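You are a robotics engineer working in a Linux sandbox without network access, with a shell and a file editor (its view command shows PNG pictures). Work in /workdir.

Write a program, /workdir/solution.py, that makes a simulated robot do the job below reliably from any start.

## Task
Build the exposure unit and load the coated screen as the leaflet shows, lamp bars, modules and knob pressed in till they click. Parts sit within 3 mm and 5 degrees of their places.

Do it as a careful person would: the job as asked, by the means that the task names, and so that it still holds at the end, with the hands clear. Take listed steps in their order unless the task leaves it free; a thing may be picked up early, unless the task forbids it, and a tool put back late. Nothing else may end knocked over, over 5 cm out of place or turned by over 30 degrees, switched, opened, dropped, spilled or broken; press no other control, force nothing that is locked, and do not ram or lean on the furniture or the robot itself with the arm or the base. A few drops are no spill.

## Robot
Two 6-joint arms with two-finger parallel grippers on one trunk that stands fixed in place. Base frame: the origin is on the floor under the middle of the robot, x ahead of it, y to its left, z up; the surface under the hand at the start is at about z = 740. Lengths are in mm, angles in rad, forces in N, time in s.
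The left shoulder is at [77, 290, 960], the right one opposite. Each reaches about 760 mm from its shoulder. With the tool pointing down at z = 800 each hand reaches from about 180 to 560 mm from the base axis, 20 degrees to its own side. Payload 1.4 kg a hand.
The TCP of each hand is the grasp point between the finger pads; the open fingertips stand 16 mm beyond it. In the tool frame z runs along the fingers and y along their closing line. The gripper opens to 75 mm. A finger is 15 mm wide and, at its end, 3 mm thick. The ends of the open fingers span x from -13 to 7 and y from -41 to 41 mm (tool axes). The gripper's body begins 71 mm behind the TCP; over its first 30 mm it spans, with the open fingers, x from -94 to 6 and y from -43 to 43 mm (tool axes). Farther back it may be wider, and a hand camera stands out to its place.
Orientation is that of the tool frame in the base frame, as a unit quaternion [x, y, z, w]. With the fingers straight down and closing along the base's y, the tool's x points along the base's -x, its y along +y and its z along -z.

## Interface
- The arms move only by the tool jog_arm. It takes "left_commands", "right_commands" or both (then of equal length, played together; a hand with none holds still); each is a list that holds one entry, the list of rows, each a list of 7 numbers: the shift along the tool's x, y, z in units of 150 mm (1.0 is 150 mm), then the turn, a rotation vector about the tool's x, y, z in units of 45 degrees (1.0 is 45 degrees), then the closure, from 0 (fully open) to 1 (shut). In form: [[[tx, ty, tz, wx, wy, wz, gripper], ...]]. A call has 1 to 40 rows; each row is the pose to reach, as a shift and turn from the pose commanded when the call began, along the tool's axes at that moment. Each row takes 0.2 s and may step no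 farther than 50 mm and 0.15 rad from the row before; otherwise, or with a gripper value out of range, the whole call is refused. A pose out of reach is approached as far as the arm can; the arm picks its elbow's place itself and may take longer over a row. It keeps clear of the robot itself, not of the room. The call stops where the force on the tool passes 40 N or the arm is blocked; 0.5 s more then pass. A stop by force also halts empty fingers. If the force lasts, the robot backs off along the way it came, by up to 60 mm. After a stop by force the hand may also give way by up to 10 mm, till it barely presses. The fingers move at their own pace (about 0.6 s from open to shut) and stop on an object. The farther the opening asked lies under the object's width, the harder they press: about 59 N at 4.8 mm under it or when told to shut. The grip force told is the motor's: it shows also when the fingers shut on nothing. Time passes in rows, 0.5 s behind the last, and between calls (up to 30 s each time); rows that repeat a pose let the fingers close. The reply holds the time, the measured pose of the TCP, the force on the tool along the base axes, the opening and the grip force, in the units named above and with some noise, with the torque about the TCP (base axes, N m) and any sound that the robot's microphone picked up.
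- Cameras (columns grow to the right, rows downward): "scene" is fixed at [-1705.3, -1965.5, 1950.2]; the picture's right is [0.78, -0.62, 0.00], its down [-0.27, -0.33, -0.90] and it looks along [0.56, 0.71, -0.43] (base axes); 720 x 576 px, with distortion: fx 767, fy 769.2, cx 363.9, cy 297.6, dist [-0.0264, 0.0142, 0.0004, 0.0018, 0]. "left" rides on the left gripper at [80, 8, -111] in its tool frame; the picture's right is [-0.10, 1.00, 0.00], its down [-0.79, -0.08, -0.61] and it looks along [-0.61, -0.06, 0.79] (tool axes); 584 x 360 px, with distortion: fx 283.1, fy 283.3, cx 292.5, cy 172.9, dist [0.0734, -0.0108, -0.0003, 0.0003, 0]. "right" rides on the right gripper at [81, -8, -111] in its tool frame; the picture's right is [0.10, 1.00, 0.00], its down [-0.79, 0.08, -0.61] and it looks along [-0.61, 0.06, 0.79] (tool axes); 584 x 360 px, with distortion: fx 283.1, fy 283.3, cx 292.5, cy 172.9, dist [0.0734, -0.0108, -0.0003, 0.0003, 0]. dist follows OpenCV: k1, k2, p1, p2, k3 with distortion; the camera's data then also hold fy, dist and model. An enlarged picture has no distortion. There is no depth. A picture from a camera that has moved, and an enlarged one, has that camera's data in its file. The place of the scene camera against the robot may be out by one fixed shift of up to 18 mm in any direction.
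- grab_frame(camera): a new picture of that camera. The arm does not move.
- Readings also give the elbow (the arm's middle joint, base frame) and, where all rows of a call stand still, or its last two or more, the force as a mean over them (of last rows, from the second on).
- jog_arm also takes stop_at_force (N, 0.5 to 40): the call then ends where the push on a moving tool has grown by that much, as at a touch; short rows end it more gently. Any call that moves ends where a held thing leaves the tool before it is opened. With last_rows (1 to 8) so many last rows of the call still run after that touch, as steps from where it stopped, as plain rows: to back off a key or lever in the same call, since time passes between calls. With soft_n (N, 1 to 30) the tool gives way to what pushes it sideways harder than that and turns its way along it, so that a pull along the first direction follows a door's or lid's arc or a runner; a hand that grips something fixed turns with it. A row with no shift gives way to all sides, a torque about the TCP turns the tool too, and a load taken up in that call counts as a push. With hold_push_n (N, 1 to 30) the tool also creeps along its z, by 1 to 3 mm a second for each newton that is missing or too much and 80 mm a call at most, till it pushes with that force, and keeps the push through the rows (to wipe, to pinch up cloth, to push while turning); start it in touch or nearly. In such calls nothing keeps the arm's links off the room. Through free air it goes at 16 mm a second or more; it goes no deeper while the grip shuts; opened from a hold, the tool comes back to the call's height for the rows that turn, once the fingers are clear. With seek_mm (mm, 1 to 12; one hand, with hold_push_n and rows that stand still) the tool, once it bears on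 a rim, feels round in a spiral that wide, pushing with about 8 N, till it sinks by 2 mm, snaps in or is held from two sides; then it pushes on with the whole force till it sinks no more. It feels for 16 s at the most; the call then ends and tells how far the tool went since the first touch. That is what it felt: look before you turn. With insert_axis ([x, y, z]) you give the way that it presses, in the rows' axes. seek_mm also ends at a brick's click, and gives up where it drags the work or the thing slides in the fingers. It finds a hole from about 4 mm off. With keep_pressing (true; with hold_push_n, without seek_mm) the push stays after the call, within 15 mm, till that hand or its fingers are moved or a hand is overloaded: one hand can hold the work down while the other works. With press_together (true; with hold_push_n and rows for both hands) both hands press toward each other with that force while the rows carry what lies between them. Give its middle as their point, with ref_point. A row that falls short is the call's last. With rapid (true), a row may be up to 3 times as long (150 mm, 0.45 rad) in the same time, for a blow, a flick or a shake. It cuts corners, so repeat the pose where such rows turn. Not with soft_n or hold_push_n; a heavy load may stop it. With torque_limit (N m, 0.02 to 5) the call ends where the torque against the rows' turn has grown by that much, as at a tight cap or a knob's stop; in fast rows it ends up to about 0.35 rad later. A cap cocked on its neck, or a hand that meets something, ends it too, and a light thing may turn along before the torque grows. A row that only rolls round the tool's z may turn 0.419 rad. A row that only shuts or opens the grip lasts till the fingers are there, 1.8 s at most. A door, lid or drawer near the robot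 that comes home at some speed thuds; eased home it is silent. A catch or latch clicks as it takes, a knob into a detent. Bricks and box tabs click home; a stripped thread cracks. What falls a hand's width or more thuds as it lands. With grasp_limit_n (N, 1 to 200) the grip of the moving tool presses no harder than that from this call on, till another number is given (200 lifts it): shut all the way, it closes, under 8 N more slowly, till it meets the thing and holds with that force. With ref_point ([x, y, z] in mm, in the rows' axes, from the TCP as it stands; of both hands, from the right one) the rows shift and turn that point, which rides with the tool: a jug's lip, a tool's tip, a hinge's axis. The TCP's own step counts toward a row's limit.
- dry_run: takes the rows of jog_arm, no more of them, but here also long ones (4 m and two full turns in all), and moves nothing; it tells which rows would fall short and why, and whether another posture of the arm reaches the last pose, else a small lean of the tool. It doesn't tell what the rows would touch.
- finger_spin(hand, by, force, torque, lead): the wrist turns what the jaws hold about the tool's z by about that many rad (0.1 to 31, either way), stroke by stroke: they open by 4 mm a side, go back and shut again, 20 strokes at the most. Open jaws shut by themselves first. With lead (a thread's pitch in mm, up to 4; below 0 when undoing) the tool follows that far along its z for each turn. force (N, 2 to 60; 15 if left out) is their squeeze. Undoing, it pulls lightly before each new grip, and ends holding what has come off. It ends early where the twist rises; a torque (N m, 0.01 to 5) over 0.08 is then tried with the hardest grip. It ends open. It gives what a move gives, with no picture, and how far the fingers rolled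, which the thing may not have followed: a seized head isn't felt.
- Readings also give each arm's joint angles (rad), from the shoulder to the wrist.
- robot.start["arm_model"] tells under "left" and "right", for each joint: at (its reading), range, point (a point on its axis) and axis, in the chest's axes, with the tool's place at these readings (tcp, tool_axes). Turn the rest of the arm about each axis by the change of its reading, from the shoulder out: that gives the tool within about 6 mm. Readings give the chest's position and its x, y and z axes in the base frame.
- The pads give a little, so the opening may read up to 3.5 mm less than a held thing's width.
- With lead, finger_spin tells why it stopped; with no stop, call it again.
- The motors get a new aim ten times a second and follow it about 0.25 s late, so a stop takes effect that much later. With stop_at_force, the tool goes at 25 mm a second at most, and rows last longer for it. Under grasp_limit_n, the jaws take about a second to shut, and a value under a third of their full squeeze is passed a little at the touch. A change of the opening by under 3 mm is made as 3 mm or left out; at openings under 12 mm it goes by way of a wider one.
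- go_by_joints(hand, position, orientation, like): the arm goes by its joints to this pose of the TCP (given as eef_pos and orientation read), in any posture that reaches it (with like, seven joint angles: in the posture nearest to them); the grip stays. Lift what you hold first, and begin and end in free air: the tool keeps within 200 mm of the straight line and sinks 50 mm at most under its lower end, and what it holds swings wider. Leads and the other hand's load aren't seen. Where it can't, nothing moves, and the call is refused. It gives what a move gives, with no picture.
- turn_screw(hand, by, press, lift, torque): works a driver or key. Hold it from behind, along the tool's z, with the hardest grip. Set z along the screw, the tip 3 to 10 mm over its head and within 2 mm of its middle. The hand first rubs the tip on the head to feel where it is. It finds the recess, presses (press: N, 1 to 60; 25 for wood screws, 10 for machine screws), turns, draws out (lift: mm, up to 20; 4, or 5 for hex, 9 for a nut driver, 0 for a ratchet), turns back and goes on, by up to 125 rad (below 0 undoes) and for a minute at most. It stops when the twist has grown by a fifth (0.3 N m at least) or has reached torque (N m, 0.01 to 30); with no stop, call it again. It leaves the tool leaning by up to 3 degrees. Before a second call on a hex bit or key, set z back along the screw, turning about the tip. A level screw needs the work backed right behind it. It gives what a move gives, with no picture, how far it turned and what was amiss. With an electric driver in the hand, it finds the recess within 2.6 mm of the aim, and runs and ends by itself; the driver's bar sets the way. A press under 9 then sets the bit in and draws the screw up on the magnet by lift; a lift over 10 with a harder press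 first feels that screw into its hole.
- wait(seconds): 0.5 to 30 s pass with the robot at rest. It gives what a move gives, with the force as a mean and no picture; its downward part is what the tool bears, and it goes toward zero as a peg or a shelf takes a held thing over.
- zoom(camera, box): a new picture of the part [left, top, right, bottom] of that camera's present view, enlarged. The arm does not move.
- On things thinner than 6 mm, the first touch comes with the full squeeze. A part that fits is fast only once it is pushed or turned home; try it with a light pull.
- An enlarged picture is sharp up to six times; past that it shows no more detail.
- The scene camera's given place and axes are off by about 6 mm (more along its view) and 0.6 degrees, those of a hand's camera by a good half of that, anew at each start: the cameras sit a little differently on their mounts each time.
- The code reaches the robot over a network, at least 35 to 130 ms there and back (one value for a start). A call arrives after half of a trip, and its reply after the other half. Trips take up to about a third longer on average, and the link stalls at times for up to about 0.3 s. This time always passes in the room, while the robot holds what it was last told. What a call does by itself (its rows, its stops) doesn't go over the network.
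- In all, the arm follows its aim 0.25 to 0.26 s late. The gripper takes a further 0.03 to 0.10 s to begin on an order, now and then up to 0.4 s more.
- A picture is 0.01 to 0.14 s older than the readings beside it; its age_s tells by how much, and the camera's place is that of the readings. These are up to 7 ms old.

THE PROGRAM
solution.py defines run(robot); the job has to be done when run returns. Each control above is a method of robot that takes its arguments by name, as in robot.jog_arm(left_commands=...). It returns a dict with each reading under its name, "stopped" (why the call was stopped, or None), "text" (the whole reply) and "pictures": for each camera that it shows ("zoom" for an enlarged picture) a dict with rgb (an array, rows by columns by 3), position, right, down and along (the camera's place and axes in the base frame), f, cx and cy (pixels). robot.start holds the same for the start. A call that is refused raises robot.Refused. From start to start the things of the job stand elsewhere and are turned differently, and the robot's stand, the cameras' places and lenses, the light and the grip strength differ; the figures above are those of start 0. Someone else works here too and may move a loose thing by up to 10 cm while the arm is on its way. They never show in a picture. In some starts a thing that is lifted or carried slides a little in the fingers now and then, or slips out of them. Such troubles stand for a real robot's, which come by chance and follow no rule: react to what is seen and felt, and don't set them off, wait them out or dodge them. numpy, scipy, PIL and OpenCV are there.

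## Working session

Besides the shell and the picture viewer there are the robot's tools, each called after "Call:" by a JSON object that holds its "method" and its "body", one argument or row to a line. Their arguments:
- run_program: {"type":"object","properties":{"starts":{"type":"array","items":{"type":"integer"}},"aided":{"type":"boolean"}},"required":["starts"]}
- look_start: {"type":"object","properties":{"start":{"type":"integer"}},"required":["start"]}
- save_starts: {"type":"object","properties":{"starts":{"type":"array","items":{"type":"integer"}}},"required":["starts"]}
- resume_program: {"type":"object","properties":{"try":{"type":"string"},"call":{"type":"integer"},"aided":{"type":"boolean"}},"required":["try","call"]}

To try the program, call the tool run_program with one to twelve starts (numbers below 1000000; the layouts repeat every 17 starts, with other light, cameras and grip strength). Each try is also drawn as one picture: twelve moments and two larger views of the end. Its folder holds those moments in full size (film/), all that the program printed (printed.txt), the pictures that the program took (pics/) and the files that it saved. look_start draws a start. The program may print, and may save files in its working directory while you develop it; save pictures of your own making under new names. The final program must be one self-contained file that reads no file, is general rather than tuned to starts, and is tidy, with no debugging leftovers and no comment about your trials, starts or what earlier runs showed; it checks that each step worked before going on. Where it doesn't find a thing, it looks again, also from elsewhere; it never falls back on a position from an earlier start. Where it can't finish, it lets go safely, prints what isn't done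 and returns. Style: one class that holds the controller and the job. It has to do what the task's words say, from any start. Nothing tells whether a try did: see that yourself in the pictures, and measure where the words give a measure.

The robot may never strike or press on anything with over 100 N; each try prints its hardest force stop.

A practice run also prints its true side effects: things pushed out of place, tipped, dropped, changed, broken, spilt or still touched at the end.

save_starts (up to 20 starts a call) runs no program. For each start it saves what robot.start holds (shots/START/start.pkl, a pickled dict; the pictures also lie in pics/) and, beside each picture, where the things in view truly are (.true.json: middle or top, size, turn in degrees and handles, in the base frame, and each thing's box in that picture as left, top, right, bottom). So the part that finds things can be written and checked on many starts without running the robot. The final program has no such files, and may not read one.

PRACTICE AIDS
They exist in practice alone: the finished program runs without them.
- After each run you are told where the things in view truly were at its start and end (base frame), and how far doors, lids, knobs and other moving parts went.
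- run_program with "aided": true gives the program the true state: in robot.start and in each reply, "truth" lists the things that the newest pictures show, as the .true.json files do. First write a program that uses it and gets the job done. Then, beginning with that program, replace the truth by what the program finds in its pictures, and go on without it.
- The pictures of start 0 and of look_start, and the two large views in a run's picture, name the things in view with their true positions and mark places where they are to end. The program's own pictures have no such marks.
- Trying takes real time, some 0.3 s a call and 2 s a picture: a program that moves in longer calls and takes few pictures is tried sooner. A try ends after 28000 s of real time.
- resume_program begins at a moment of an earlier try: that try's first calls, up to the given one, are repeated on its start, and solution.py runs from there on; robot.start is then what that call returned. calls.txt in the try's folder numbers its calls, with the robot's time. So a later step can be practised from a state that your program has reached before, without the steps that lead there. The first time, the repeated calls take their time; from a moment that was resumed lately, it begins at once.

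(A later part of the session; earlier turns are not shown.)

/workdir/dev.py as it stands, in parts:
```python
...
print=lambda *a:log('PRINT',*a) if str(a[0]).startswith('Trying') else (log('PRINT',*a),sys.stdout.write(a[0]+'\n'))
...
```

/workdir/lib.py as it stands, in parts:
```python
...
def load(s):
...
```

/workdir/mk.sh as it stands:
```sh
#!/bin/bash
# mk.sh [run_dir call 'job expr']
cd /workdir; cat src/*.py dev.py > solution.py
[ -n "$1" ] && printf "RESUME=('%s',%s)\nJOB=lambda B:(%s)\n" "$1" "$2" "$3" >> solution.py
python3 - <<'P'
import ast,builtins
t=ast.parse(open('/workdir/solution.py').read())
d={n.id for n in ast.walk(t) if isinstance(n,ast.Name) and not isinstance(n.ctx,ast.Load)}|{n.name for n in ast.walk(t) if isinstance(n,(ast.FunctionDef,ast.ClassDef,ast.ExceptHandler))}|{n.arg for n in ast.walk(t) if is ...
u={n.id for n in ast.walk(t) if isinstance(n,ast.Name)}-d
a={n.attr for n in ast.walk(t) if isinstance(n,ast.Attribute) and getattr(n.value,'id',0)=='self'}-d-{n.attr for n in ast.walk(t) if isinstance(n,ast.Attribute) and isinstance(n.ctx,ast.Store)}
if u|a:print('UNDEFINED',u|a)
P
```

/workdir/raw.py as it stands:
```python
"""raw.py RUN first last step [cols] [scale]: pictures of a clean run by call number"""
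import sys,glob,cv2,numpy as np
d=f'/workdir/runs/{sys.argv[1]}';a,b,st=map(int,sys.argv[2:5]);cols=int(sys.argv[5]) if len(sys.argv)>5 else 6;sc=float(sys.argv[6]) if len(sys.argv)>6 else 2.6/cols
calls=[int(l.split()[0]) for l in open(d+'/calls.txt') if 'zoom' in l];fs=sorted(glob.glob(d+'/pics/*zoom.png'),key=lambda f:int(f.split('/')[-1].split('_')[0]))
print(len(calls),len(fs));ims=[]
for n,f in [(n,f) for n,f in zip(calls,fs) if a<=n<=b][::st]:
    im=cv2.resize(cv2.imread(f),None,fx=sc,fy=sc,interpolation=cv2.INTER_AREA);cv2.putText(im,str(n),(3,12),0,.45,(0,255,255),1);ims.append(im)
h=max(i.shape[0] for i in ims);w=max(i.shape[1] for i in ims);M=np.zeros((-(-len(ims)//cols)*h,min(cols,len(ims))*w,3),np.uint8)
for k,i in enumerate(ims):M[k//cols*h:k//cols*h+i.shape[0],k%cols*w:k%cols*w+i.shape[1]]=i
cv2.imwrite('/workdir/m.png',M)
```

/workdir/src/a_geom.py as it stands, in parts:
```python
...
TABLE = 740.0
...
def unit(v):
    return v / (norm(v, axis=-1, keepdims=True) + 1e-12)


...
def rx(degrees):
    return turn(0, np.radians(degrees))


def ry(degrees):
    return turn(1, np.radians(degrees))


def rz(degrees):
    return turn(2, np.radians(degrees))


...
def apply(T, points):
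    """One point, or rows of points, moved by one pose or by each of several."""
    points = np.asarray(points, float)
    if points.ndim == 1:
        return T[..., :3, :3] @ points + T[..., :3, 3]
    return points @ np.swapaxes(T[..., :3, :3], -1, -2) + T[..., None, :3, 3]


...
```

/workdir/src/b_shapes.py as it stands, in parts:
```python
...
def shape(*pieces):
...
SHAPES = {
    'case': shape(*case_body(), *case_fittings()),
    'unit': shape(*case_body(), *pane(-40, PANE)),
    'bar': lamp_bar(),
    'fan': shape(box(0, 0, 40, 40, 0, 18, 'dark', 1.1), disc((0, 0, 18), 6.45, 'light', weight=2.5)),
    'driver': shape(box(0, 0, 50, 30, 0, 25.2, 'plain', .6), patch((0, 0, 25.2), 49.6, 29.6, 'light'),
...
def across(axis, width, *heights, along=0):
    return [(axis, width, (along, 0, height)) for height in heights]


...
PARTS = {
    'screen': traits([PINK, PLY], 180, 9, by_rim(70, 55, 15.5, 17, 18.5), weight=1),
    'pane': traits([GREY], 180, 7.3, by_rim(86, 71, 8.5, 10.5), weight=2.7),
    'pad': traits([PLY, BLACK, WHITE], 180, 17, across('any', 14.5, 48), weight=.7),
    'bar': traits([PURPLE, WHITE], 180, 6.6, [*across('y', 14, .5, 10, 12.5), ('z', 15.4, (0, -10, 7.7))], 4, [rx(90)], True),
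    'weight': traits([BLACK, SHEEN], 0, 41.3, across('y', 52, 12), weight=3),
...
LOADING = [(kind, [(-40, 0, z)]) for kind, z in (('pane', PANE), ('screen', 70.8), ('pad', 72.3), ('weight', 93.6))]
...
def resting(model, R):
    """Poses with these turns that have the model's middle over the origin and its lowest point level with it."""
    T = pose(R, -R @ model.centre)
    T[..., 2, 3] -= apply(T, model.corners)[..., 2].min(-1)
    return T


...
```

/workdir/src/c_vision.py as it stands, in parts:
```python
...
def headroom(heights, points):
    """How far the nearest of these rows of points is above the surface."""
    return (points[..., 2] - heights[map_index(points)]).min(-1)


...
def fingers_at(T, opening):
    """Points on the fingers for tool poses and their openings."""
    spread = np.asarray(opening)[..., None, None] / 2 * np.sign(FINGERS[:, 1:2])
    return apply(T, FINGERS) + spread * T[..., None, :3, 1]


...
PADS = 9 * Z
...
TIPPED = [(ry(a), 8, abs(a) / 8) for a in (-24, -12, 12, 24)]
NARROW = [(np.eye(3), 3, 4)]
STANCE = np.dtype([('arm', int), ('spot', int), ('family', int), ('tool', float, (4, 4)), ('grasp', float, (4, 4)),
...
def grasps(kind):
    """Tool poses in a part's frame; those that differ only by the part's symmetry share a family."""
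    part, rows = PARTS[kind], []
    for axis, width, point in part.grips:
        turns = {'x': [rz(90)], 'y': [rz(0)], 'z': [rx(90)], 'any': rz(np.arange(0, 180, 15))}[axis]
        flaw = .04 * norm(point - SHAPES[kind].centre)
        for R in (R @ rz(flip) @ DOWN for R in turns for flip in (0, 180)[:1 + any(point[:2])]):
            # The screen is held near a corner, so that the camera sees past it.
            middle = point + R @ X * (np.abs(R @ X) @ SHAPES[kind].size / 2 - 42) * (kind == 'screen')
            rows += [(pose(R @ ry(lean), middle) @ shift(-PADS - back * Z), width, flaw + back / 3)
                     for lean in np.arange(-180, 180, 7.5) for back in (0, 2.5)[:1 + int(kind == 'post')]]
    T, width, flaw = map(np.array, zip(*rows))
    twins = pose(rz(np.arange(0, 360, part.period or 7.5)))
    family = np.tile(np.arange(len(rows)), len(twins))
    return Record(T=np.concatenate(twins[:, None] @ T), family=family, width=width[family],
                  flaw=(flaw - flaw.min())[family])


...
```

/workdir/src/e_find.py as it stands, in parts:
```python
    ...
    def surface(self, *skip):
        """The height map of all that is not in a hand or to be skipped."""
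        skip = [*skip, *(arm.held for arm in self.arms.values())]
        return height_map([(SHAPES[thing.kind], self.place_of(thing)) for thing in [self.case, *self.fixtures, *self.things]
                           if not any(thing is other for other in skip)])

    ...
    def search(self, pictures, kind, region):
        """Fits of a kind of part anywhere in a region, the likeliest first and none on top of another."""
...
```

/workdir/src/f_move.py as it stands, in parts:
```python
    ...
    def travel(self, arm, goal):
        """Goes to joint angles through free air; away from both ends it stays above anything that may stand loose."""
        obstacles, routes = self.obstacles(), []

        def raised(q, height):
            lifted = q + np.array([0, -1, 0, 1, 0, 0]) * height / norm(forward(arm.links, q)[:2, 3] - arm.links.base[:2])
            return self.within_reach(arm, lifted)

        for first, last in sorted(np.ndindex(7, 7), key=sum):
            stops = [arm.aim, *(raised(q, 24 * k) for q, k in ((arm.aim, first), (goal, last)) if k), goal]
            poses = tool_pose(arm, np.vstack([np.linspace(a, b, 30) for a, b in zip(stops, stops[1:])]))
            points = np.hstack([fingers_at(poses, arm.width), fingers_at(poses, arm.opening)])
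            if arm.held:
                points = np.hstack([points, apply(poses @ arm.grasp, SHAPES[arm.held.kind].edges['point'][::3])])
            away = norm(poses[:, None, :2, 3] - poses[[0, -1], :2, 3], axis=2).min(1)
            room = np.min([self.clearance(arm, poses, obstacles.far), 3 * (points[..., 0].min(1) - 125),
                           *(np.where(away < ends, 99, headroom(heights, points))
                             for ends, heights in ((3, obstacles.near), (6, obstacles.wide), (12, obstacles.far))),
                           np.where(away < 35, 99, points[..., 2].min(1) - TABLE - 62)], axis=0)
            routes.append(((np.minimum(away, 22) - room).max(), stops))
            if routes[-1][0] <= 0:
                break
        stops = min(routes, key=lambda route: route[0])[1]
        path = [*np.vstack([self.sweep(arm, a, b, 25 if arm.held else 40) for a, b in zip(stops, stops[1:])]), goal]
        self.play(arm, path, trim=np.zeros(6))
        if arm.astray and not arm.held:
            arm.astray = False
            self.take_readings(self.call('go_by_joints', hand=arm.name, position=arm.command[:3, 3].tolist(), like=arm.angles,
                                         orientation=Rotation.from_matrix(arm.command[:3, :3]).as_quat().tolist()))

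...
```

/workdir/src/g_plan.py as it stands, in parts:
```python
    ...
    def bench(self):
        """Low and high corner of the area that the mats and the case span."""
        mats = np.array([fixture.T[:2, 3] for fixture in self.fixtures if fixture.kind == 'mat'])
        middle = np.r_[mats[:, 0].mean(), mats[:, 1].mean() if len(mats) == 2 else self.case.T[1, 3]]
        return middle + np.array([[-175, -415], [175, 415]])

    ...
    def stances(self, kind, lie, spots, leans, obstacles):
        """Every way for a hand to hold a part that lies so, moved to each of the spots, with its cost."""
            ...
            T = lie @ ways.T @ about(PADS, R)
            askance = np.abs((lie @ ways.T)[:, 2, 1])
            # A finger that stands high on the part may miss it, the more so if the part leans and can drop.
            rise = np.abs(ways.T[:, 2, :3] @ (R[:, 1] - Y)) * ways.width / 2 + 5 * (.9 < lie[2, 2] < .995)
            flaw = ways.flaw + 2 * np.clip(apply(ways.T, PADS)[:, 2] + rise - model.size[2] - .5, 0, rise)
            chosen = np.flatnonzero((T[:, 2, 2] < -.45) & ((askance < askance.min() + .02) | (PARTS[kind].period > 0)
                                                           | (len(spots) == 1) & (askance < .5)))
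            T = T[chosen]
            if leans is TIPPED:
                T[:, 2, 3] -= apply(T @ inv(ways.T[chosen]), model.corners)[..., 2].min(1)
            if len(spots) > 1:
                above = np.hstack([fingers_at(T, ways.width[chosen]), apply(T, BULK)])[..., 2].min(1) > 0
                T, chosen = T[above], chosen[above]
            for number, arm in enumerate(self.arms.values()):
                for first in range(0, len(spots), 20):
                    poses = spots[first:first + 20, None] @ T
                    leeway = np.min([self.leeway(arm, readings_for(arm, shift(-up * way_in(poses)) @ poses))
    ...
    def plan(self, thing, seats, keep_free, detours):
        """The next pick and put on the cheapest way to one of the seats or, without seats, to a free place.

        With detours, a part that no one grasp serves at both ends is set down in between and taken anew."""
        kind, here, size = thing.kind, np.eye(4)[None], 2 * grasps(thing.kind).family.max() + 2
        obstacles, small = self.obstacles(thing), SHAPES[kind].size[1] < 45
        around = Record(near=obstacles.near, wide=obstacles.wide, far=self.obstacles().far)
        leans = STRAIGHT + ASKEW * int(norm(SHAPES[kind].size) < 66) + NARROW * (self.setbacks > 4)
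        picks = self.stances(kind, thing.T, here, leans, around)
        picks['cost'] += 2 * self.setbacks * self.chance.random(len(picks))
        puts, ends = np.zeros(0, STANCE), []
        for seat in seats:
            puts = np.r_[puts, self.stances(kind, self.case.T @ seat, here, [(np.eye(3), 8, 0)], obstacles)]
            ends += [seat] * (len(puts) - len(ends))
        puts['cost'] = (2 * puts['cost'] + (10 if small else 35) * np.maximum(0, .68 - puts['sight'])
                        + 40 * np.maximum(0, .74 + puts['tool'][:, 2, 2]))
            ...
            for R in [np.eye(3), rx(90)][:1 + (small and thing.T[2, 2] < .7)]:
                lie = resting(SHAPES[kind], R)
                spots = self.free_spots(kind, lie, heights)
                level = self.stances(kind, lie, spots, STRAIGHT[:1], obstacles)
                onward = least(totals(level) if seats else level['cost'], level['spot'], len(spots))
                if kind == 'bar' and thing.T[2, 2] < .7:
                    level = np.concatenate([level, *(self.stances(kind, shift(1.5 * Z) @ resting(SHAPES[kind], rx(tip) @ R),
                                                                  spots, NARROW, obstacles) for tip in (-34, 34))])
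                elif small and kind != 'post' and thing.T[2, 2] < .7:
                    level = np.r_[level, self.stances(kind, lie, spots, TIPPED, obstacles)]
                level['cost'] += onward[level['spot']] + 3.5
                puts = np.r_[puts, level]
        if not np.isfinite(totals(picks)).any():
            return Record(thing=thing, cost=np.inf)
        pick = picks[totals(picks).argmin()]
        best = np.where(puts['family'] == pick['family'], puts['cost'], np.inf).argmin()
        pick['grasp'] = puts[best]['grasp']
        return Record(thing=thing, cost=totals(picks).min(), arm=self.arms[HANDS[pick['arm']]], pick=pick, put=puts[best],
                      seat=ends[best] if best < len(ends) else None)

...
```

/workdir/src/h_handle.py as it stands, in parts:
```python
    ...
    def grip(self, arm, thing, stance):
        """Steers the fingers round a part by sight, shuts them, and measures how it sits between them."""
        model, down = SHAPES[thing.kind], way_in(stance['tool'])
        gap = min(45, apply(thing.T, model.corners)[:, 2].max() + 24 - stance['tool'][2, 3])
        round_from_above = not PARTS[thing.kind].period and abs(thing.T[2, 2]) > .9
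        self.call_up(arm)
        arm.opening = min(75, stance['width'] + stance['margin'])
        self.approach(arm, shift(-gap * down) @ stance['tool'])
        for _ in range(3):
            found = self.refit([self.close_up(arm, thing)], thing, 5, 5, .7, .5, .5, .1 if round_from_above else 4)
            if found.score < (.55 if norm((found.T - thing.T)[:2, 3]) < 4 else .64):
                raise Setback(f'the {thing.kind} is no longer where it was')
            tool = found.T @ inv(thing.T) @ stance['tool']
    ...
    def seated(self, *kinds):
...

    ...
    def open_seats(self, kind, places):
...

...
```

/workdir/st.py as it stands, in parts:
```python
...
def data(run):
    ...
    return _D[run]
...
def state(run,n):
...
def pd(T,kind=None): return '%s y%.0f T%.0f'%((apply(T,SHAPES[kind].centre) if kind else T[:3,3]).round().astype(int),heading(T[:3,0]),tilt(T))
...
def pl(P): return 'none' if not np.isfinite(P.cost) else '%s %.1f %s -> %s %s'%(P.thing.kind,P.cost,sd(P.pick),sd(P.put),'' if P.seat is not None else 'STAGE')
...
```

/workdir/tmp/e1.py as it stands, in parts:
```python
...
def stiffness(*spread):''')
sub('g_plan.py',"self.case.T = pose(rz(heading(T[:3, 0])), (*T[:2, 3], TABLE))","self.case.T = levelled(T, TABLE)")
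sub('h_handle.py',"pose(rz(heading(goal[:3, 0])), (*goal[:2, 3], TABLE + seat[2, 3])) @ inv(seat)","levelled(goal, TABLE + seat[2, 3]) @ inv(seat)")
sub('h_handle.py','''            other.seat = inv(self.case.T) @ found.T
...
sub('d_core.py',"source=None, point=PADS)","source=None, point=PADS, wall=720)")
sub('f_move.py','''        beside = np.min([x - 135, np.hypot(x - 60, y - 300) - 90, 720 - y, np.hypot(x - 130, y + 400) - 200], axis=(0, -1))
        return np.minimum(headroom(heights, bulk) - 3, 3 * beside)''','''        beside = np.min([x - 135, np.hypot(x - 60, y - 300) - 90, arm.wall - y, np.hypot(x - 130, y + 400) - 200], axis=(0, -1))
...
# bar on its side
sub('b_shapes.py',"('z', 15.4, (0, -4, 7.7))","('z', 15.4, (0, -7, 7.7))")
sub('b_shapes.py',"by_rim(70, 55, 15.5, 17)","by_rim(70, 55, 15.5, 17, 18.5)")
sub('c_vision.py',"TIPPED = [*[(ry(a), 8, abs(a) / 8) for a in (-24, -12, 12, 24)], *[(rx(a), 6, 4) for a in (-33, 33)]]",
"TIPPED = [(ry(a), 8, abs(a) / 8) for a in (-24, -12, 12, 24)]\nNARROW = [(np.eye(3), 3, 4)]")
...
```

View /workdir/m2.png

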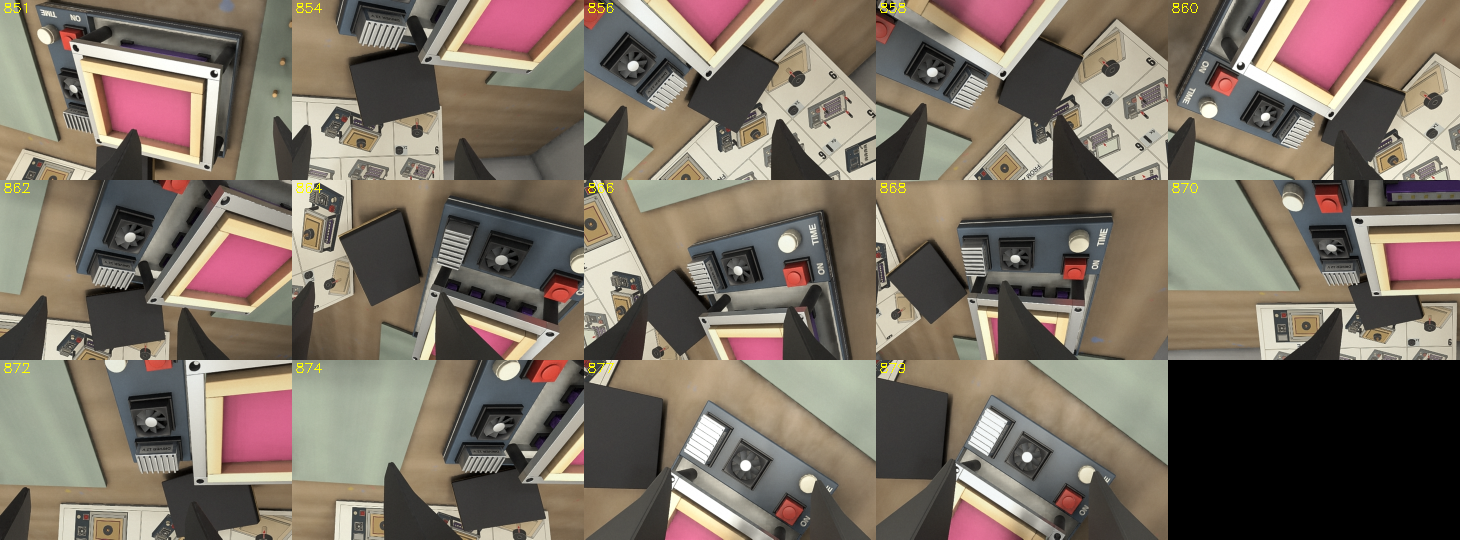

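View /workdir/m.png

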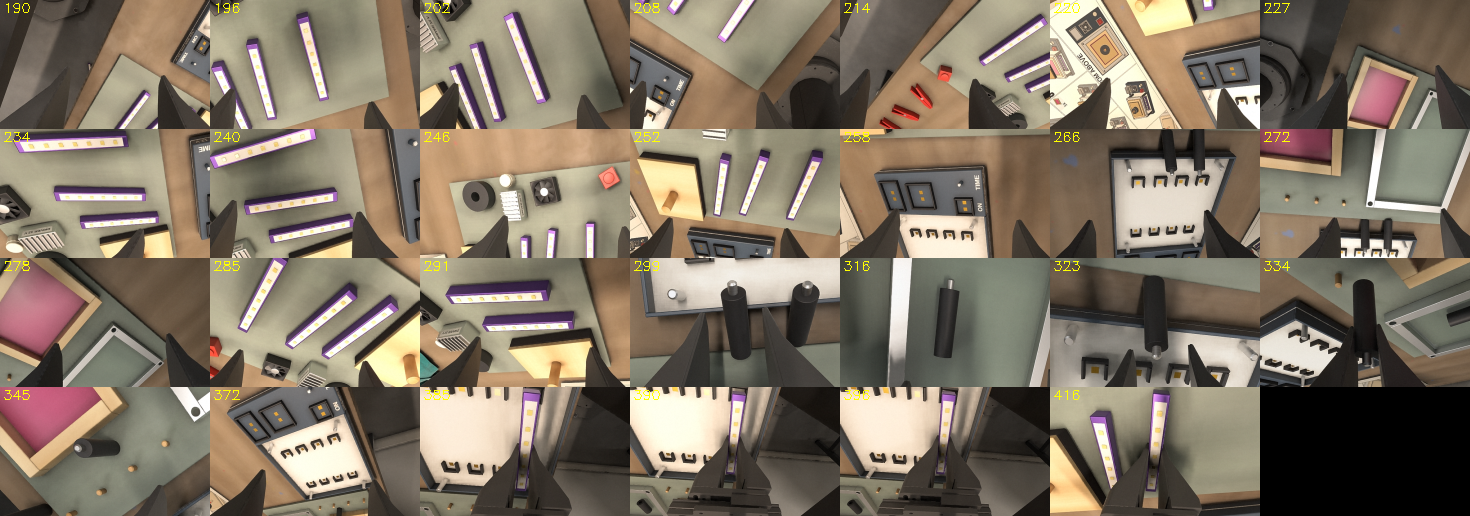

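```bash
cd /workdir && cat > cams.py <<'P'
import json,glob,numpy as np,sys
run,a,b=sys.argv[1],int(sys.argv[2]),int(sys.argv[3])
calls=[l.split() for l in open(f'runs/{run}/calls.txt')]
z=[(int(c[0]),c[1]) for c in calls if c[-1]=='zoom']
fs=sorted(glob.glob(f'runs/{run}/pics/*zoom.json'),key=lambda f:int(f.split('/')[-1].split('_')[0]))
for (n,t),f in zip(z,fs):
    if a<=n<=b:
        j=json.load(open(f)); print(n,t,np.round(j['position']).astype(int),np.round(j['along'],2))
P
python3 cams.py 052_start414 158 190;  python3 raw.py 052_start414 160 190 1 5 .45; cp m.png m2.png; python3 cams.py 052_start431 822 851; python3 raw.py 052_start431 822 850 1 5 .45; sed -n '838,850p' runs/052_start431/calls.txt | tr '\n' ';'
```

```text
158 370.1 [333 222 987] [ 0.56  0.39 -0.74]
160 372.9 [333 222 987] [ 0.56  0.39 -0.74]
162 375.3 [429  60 972] [ 0.81  0.3  -0.5 ]
164 377.9 [ 565  147 1093] [ 0.45  0.21 -0.87]
168 388.4 [ 305 -125  918] [ 0.23 -0.38 -0.9 ]
173 394.3 [ 303 -125  896] [ 0.22 -0.39 -0.9 ]
182 407.0 [ 306 -134 1085] [ 0.68  0.15 -0.72]
184 409.4 [ 232 -112 1107] [ 0.4  -0.33 -0.85]
186 411.7 [ 446  -79 1079] [ 0.16 -0.34 -0.93]
188 414.1 [ 259   92 1011] [ 0.58 -0.53 -0.62]
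190 417.5 [ 233 -165 1112] [ 0.31 -0.19 -0.93]
660 660
824 1360.6 [457 164 947] [-0.04 -0.63 -0.77]
828 1366.1 [ 357  155 1092] [ 0.5  -0.51 -0.7 ]
830 1367.9 [ 490  278 1046] [ 0.39 -0.78 -0.49]
832 1370.5 [ 233   96 1048] [ 0.86 -0.29 -0.43]
836 1382.0 [ 513 -160  840] [ 0.71 -0.71 -0.03]
841 1388.7 [ 517 -163  804] [ 0.71 -0.71 -0.02]
851 1407.9 [ 304  192 1097] [ 0.66 -0.15 -0.74]
314 314
838 1385.5 s jog_arm;839 1386.7 s jog_arm;840 1388.6 s jog_arm;841 1388.7 s zoom;842 1389.9 s jog_arm;843 1391.0 s jog_arm;844 1395.0 s jog_arm;845 1396.0 s jog_arm;846 1397.5 s jog_arm;847 1399.1 s jog_arm;848 1404.2 s jog_arm;849 1405.0 s go_by_joints;850 1407.8 s jog_arm;
```

View /workdir/m2.png

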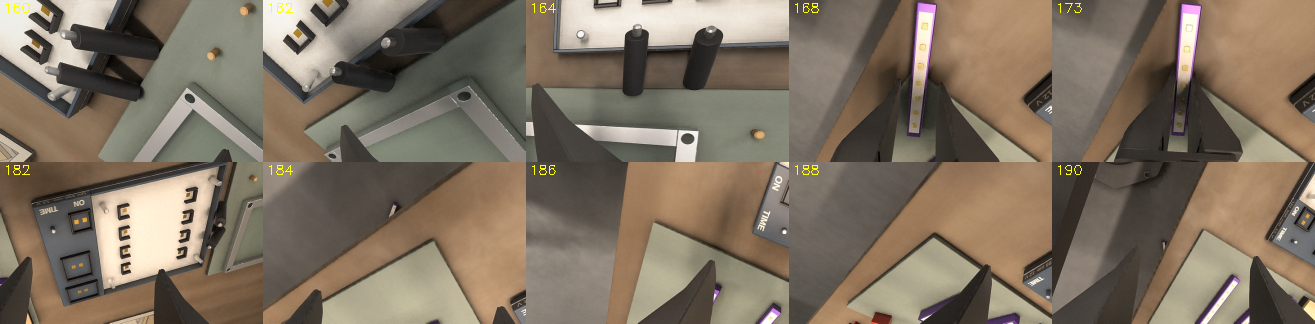

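View /workdir/m.png

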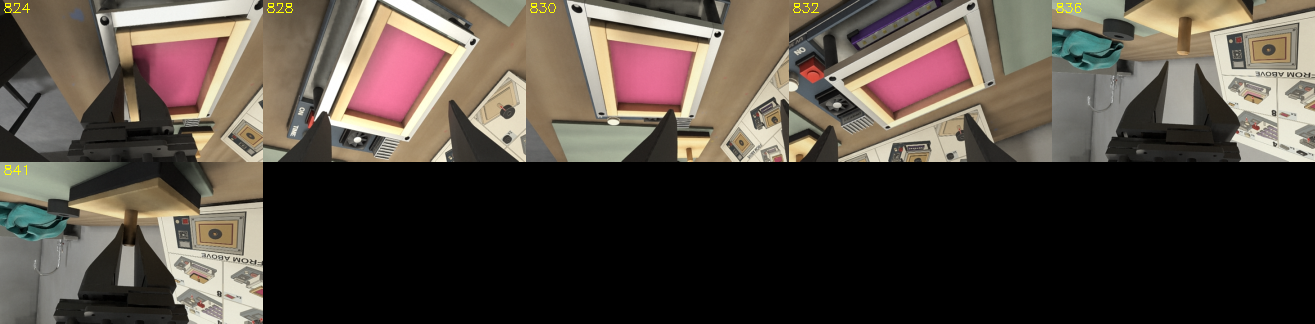

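```bash
cd /workdir && cat > slips.py <<'P'
import glob,re,numpy as np
for f in sorted(glob.glob('runs/0[2-5]*_start*/log.txt')):
    if int(f[5:8])<25: continue
    L=open(f).read().split('\n'); kind=None
    for i,l in enumerate(L):
        m=re.match(r'\d+ plan (\w+) [\d.]+ (.*)',l)
        if m: kind=m[1]; plan=m[2]
        if 'SETBACK' in l and 'left the tool' in l:
            b=next((x for x in L[i:i+4] if ' bear ' in x),'')
            p=re.search(r'\[([-\d. ]+)\]',b)
            ins=next((x for x in L[i:i+60] if f'inspect {kind}' in x and float(x.split()[3])>.7),'')
            t=re.search(r'\[([-\d. ]+)\] y\S+ T(\S+)',ins)
            P=np.array(p[1].split()[:3],float) if p else np.zeros(3); Q=np.array(t[1].split(),float) if t else np.zeros(3)
            print(f[5:-8].replace('_start',' '),kind,l.split()[3],'row',re.search(r'row (\d+)',l)[1],P.round().astype(int),'d',(Q-P)[:2].round().astype(int) if t else None,'T',t[2] if t else '')
P
python3 slips.py
```

```text
025 28 bar fit_one row 3 [378 -64 772] d [ 0 -6] T 0.0
025 28 pad travel row 4 [473 118 890] d None T 
025 30 weight travel row 4 [ 593 -380  879] d [ 28 -15] T 11.8
026 24 weight fit_one row 4 [374 -42 804] d [0 2] T 0.0
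026 31 screen travel row 4 [385 408 828] d [-14  -4] T 0.1
026 39 pane insert row 1 [519 256 857] d [-5  0] T 0.4
026 39 screen travel row 5 [351 579 855] d [-5  2] T 0.0
027 32 pane insert row 3 [ 5 -1 40] d [457  10] T 3.1
027 32 pane insert row 3 [447  12 888] d [-13   2] T 26.2
027 34 weight fit_one row 4 [ 425 -311  802] d [-7  0] T 0.0
027 34 weight travel row 6 [ 430 -280  852] d [ -7 -27] T 0.0
027 35 screen fit_one row 3 [357 396 786] d [ 2 -5] T 0.0
027 35 pad travel row 6 [358  41 842] d [-32   0] T 0.3
027 37 pad fit_one row 3 [ 626 -196  788] d [-3 -1] T 0.3
027 42 driver travel row 4 [ 382 -249  845] d [16  7] T 0.0
030 49 screen fit_one row 3 [341 402 788] d [  5 -24] T 0.2
030 56 pad travel row 1 [436 -49 787] d [1 3] T 0.1
030 67 pane travel row 4 [620 404 851] d [-8  0] T 0.2
030 67 pad travel row 11 [ 500 -149  844] d [ 32 -35] T 8.2
034 107 driver travel row 1 [361 -67 785] d [3 2] T 0.0
038 120 weight fit_one row 4 [ 626 -381  808] d [  2 -13] T 11.0
038 126 driver travel row 6 [356 -27 855] d [ 3 -7] T 0.0
042 153 driver fit_one row 3 [ 644 -379  779] d [ 5 -4] T 0.0
042 154 weight fit_one row 4 [ 630 -380  808] d [-9  2] T 16.6
042 157 pad fit_one row 3 [ 570 -179  785] d [-1  0] T 0.3
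042 159 bar travel row 5 [ 518 -276  856] d [-14  -1] T 90.0
042 175 pane travel row 5 [422 -51 858] d [ 3 15] T 0.2
042 175 screen travel row 8 [373 555 860] d None T 
043 202 pane travel row 3 [574 431 829] d [-2 -3] T 0.1
043 203 fan set_opening row 3 [ 686 -417  776] d [29  9] T 0.1
043 206 pad fit_one row 3 [427 411 785] d [-2  0] T 0.1
043 209 weight travel row 1 [ 650 -214  809] d [-10  -7] T 18.0
043 211 weight travel row 1 [374 -92 810] d [-3  6] T 0.0
045 212 weight fit_one row 4 [ 390 -364  803] d [-4 -4] T 0.0
045 218 pane travel row 6 [630 337 848] d [-23  43] T 0.1
045 220 pane travel row 9 [606 257 858] d [-22  76] T 0.0
045 225 screen travel row 4 [323 441 835] d [17 -4] T 0.1
047 315 pad travel row 10 [524 -73 839] d [30 12] T 0.3
047 316 pane travel row 6 [562 376 846] d [-14  22] T 0.2
047 319 screen travel row 6 [356 430 841] d [-48  34] T 7.1
047 328 driver travel row 4 [360 -60 826] d [ -5 -11] T 0.1
047 328 pad travel row 5 [417 -27 835] d [ 4 -6] T 0.2
050 333 pane travel row 11 [540 255 856] d [-4 24] T 0.1
050 333 screen fit_one row 3 [354 386 785] d [2 2] T 0.2
050 339 pad fit_one row 3 [ 412 -295  785] d [-1  1] T 0.2
050 342 pane travel row 6 [619 438 840] d [-19  49] T 0.2
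050 345 driver travel row 5 [ 652 -121  825] d [ 19 -24] T 17.8
050 345 driver fit_one row 3 [361   2 779] d [-4 -2] T 0.1
```

```bash
cd /workdir && for d in runs/04[2-9]_start* runs/050_start*; do s=${d##*start}; [ $((s%17)) = 6 ] && ls $d/dev.pkl 2>/dev/null; done; grep -h "plan\|move_case" runs/047_start312/log.txt | head -12 | cut -c1-150; python3 - <<'P'
import json,glob,numpy as np,cv2
run='052_start414'
calls=[l.split() for l in open(f'runs/{run}/calls.txt')]
z=[int(c[0]) for c in calls if c[-1]=='zoom']
fs=sorted(glob.glob(f'runs/{run}/pics/*zoom.json'),key=lambda f:int(f.split('/')[-1].split('_')[0]))
f=fs[z.index(186)];j=json.load(open(f));print(f,{k:j[k] for k in j if k in('f','cx','cy')})
im=cv2.imread(f.replace('json','png'));print(im.shape)
def g(u,v,zz):
    r=np.array(j['along'])+np.array(j['right'])*(u-j['cx'])/j['f']+np.array(j['down'])*(v-j['cy'])/j['f'];p=np.array(j['position']);return (p+r*(zz-p[2])/r[2]).round()
s=im.shape[1]/263
print('edge',g(100*s,0,740),g(82*s,160*s,740),'mat corner',g(130*s,61*s,749))
P
sed -n '173,181p' runs/052_start414/calls.txt | tr '\n' ';'
```

```text
runs/042_start159/dev.pkl
runs/045_start227/dev.pkl
runs/047_start312/dev.pkl
159 move_case [532.4 -7.3 740] y-90.7 T0.0 -> [397.1 -7.3 740] y-90.7 T0.0
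159 plan bar 4.2 r@[333 -183 769] tilt7 ask0 m16 -> r@[364 -312 768] tilt7 ask0 m16 STAGE
184 plan post 7.9 l@[565 134 784] tilt37 ask0 m16 -> l@[424 337 767] tilt0 ask0 m16 STAGE
211 plan post 6.7 l@[520 132 791] tilt0 ask0 m16 -> l@[556 244 802] tilt37 ask0 m16 STAGE
262 plan bar 1.0 r@[363 -313 769] tilt0 ask0 m16 -> r@[341 36 772] tilt0 ask0 m8
300 plan bar 1.0 r@[407 -289 769] tilt0 ask0 m16 -> r@[376 37 772] tilt0 ask0 m8
333 plan bar 1.8 r@[482 -289 769] tilt7 ask0 m16 -> r@[412 35 772] tilt7 ask0 m8
362 plan bar 3.5 r@[534 -281 771] tilt15 ask0 m16 -> r@[448 33 774] tilt14 ask0 m8
396 plan fan 1.5 r@[465 -412 775] tilt7 ask0 m16 -> r@[406 -104 791] tilt7 ask0 m8
461 plan driver 0.9 r@[526 -397 776] tilt7 ask0 m16 -> r@[462 -103 793] tilt7 ask0 m8
497 plan knob 1.0 r@[530 -437 770] tilt7 ask0 m16 -> r@[333 -126 787] tilt7 ask0 m8
529 plan switch 1.5 r@[361 -412 777] tilt7 ask0 m16 -> r@[333 -86 794] tilt7 ask0 m8
runs/052_start414/pics/216_zoom.json {'f': 585.0, 'cx': 582.7, 'cy': 307.5}
(359, 584, 3)
edge [ 272. -108.  740.] [ 276. -319.  740.] mat corner [ 319. -160.  749.]
173 394.3 s zoom;174 395.5 s jog_arm;175 396.7 s jog_arm;176 399.9 s jog_arm;177 400.9 s jog_arm;178 402.6 s jog_arm;179 404.2 s jog_arm;180 406.2 s jog_arm;181 407.0 s go_by_joints;
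```

```bash
cd /workdir && python3 - <<'P'
def sub(f,a,b,n=1):
    f='src/'+f; s=open(f).read(); assert s.count(a)==n,(f,a,s.count(a)); open(f,'w').write(s.replace(a,b))
# A: low carry
sub('f_move.py','''        """Goes to joint angles through free air; away from both ends it stays above anything that may stand loose."""
        obstacles, routes = self.obstacles(), []
''','''        """Goes to joint angles through free air; away from both ends it stays above anything that may stand loose.

        While the places of all parts are known, a load is carried low, so that it would not fall far."""
        obstacles, routes = self.obstacles(), []
        floor = TABLE + (18 if arm.held and not any(map(self.missing, PARTS)) else 62)
''')
sub('f_move.py','sorted(np.ndindex(7, 7), key=sum)','sorted(np.ndindex(10, 10), key=sum)')
sub('f_move.py','raised(q, 24 * k)','raised(q, 16 * k)')
sub('f_move.py','points[..., 2].min(1) - TABLE - 62)','points[..., 2].min(1) - floor)')
# B: off the edge
sub('g_plan.py',"""                level['cost'] += onward[level['spot']] + 3.5
""","""                by_the_edge = np.maximum(0, self.bench()[0, 0] + 95 - spots[:, 0, 3]) / 35
                level['cost'] += (onward + by_the_edge)[level['spot']] + 3.5
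""")
# C: overturned pad
sub('c_vision.py',"""NARROW = [""","""STEEP = [(ry(a), 8, abs(a) / 16) for a in (-48, -36, 36, 48)]
NARROW = [""")
sub('c_vision.py',"""    T, width, flaw = map(np.array, zip(*rows))
""","""    if kind == 'pad':
        # The fingers have to pass over its plate.
        rows = [row for row in rows if (np.abs(fingers_at(row[0], 30)) > (62, 47, 23)).any(1).all()]
    T, width, flaw = map(np.array, zip(*rows))
""")
sub('g_plan.py',"if leans is TIPPED:","if leans is TIPPED or leans is STEEP:")
sub('g_plan.py',"""                elif small and kind != 'post' and thing.T[2, 2] < .7:
                    level = np.r_[level, self.stances(kind, lie, spots, TIPPED, obstacles)]
""","""                elif kind in ('fan', 'driver', 'knob', 'switch', 'pad') and thing.T[2, 2] < .7:
                    level = np.r_[level, self.stances(kind, lie, spots, TIPPED if small else STEEP, obstacles)]
""")
sub('h_handle.py',"""        round_from_above = not""","""        if thing.kind == 'pad' and thing.T[2, 2] < 0:
            # Overturned, it has its handle under the plate, to be reached from the raised side.
            down, gap = stance['tool'][:3, 2], 75
        round_from_above = not""")
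P
./mk.sh; cat > t22.py <<'P'
from st import *
import time
run='047_start312'
S=sorted(data(run)['states'])
for n in S[::-1]:
    B=state(run,n)
    if B.seated('screen') and not B.seated('pad'): break
print(n,pd(B.case.T),[(t.kind,pd(t.T)) for t in B.things if t.seat is None])
pad=[t for t in B.things if t.kind=='pad'][0]; m=SHAPES['pad']
print(len(grasps('pad').T))
seats=B.open_seats(*LOADING[2])
print('normal',pl(B.plan(pad,seats,(),False)))
def flipped(x,y,az,short):
    R=rz(az)@(ry(142) if short else rz(90)@rx(133))
    T=resting(m,R); T[:3,3]+=[x,y,0]
    T[2,3]+=740; h=B.surface(pad); T[2,3]-=headroom(h,apply(T,m.corners)); return T
for x,y in((679,-27),(500,-250),(420,-220),(600,-220)):
  for short in (1,0):
    out=[]
    for az in range(0,360,45):
        pad.T=flipped(x,y,az,short); t=time.time(); P=B.plan(pad,seats,(),True)
        out.append('%d:%s'%(az,'-' if not np.isfinite(P.cost) else '%.0f'%P.cost)); 
        if np.isfinite(P.cost): last=pl(P)
    print(x,y,short,' '.join(out),'%.1fs'%(time.time()-t),flush=True)
print(last)
P
timeout 560 python3 t22.py
```

```text
831 [507   4 740] y-91 T0 [('pad', '[ 615 -272  750] y86 T0'), ('weight', '[ 592 -422  750] y-1 T0')]
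562
normal pad 14.6 r@[ 612 -274  806] t30 ask0 m16 -> r@[504  40 868] t30 ask0 m8 
679 -27 1 0:- 45:- 90:- 135:- 180:- 225:- 270:- 315:- 6.4s
679 -27 0 0:- 45:- 90:- 135:- 180:- 225:- 270:- 315:- 6.3s
500 -250 1 0:- 45:- 90:- 135:- 180:- 225:- 270:17 315:- 6.8s
500 -250 0 0:- 45:- 90:- 135:17 180:- 225:- 270:16 315:- 6.6s
420 -220 1 0:- 45:- 90:- 135:16 180:- 225:- 270:16 315:- 6.4s
420 -220 0 0:- 45:- 90:16 135:15 180:- 225:- 270:15 315:15 6.5s
600 -220 1 0:- 45:- 90:- 135:- 180:- 225:- 270:- 315:- 6.2s
600 -220 0 0:- 45:- 90:- 135:- 180:- 225:- 270:15 315:- 6.4s
pad 15.4 r@[ 598 -237  771] t37 ask10 m16 -> r@[433 280 827] t61 ask0 m8 STAGE
```

```bash
cd /workdir && python3 - <<'P'
def sub(f,a,b,n=1):
    f='src/'+f; s=open(f).read(); assert s.count(a)==n,(f,a,s.count(a)); open(f,'w').write(s.replace(a,b))
sub('h_handle.py',"""        if thing.kind == 'pad' and thing.T[2, 2] < 0:
            # Overturned, it has its handle under the plate, to be reached from the raised side.
            down, gap = stance['tool'][:3, 2], 75
""","")
sub('c_vision.py',"STEEP = [(ry(a), 8, abs(a) / 16) for a in (-48, -36, 36, 48)]","STEEP = [(rx(a), 16, abs(a) / 16) for a in (-54, -42, 42, 54)]")
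sub('c_vision.py',"""    if kind == 'pad':
        # The fingers have to pass over its plate.
        rows = [row for row in rows if (np.abs(fingers_at(row[0], 30)) > (62, 47, 23)).any(1).all()]
""","""    if kind == 'pad':
        # It is taken by the handle from above or, when it has fallen over, by an edge from outside.
        rows = [row for row in rows if row[0][:3, 2] @ unit(apply(row[0], PADS) - SHAPES[kind].centre * [1, 1, .33]) < -.45]
""")
sub('b_shapes.py',"""across('any', 14.5, 48), weight=.7),""","""
                  [*across('any', 14.5, 48), ('z', 20.7, (48, 0, 10.35)), ('z', 20.7, (0, 33, 10.35))], weight=.7),""")
sub('b_shapes.py',"17, \n","17,\n")
sub('g_plan.py',"ASKEW * int(norm(SHAPES[kind].size) < 66)","ASKEW * int(norm(SHAPES[kind].size) < 66 or kind == 'pad' and thing.T[2, 2] < .7)")
P
./mk.sh; python3 -c "
from st import *
B=state('047_start312',831);print(np.degrees(B.arms['right'].links.range))"; timeout 560 python3 t22.py
```

```text
[[-148.  173.]
 [ -88.  118.]
 [ -88.   85.]
 [-178.   -2.]
 [ -88.   88.]
 [-118.  118.]]
831 [507   4 740] y-91 T0 [('pad', '[ 615 -272  750] y86 T0'), ('weight', '[ 592 -422  750] y-1 T0')]
544
normal pad 14.6 r@[ 612 -274  806] t30 ask0 m16 -> r@[504  40 868] t30 ask0 m8 
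679 -27 1 0:- 45:- 90:28 135:22 180:22 225:23 270:24 315:29 5.2s
679 -27 0 0:- 45:- 90:- 135:21 180:21 225:21 270:23 315:29 5.5s
500 -250 1 0:- 45:26 90:22 135:22 180:22 225:23 270:23 315:26 5.6s
500 -250 0 0:- 45:24 90:20 135:20 180:20 225:20 270:20 315:22 5.3s
420 -220 1 0:28 45:22 90:22 135:22 180:22 225:22 270:23 315:23 4.9s
420 -220 0 0:26 45:22 90:20 135:20 180:20 225:20 270:20 315:22 4.7s
600 -220 1 0:- 45:- 90:22 135:22 180:22 225:23 270:23 315:26 4.7s
600 -220 0 0:- 45:30 90:22 135:21 180:20 225:20 270:21 315:26 4.5s
pad 26.3 r@[ 553 -250  795] t52 ask37 m18 -> r@[446 259 835] t48 ask48 m16 STAGE
```

```bash
cd /workdir && ./mk.sh && grep -n -A1 "'pad': traits" src/b_shapes.py; cat ov.sh
```

```text
218:    'pad': traits([PLY, BLACK, WHITE], 180, 17,
219-                  [*across('any', 14.5, 48), ('z', 20.7, (48, 0, 10.35)), ('z', 20.7, (0, 33, 10.35))], weight=.7),
#!/bin/bash
# ov.sh NNN : setbacks and final stack per start
cd /workdir; grep -H "PRINT Trying\|heard: [^s]" runs/$1_*/log.txt | sed 's/runs.[0-9]*_start//;s/.log.txt//;s/PRINT Trying again, as //;s/; the commanded.*//;s/was stopped (stopped in row [0-9]* ([a-z]* hand)://' | cut -c1-110
for d in runs/$1_*; do echo ${d:14} snaps $(grep -c "heard: snap" $d/log.txt) presses $(grep -c " bear -9 " $d/log.txt) stacks $(grep -c " stack " $d/log.txt) $(grep " stack " $d/log.txt | tail -1 | sed 's/.* stack //;s/[a-z]* \[/[/g'); done
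```

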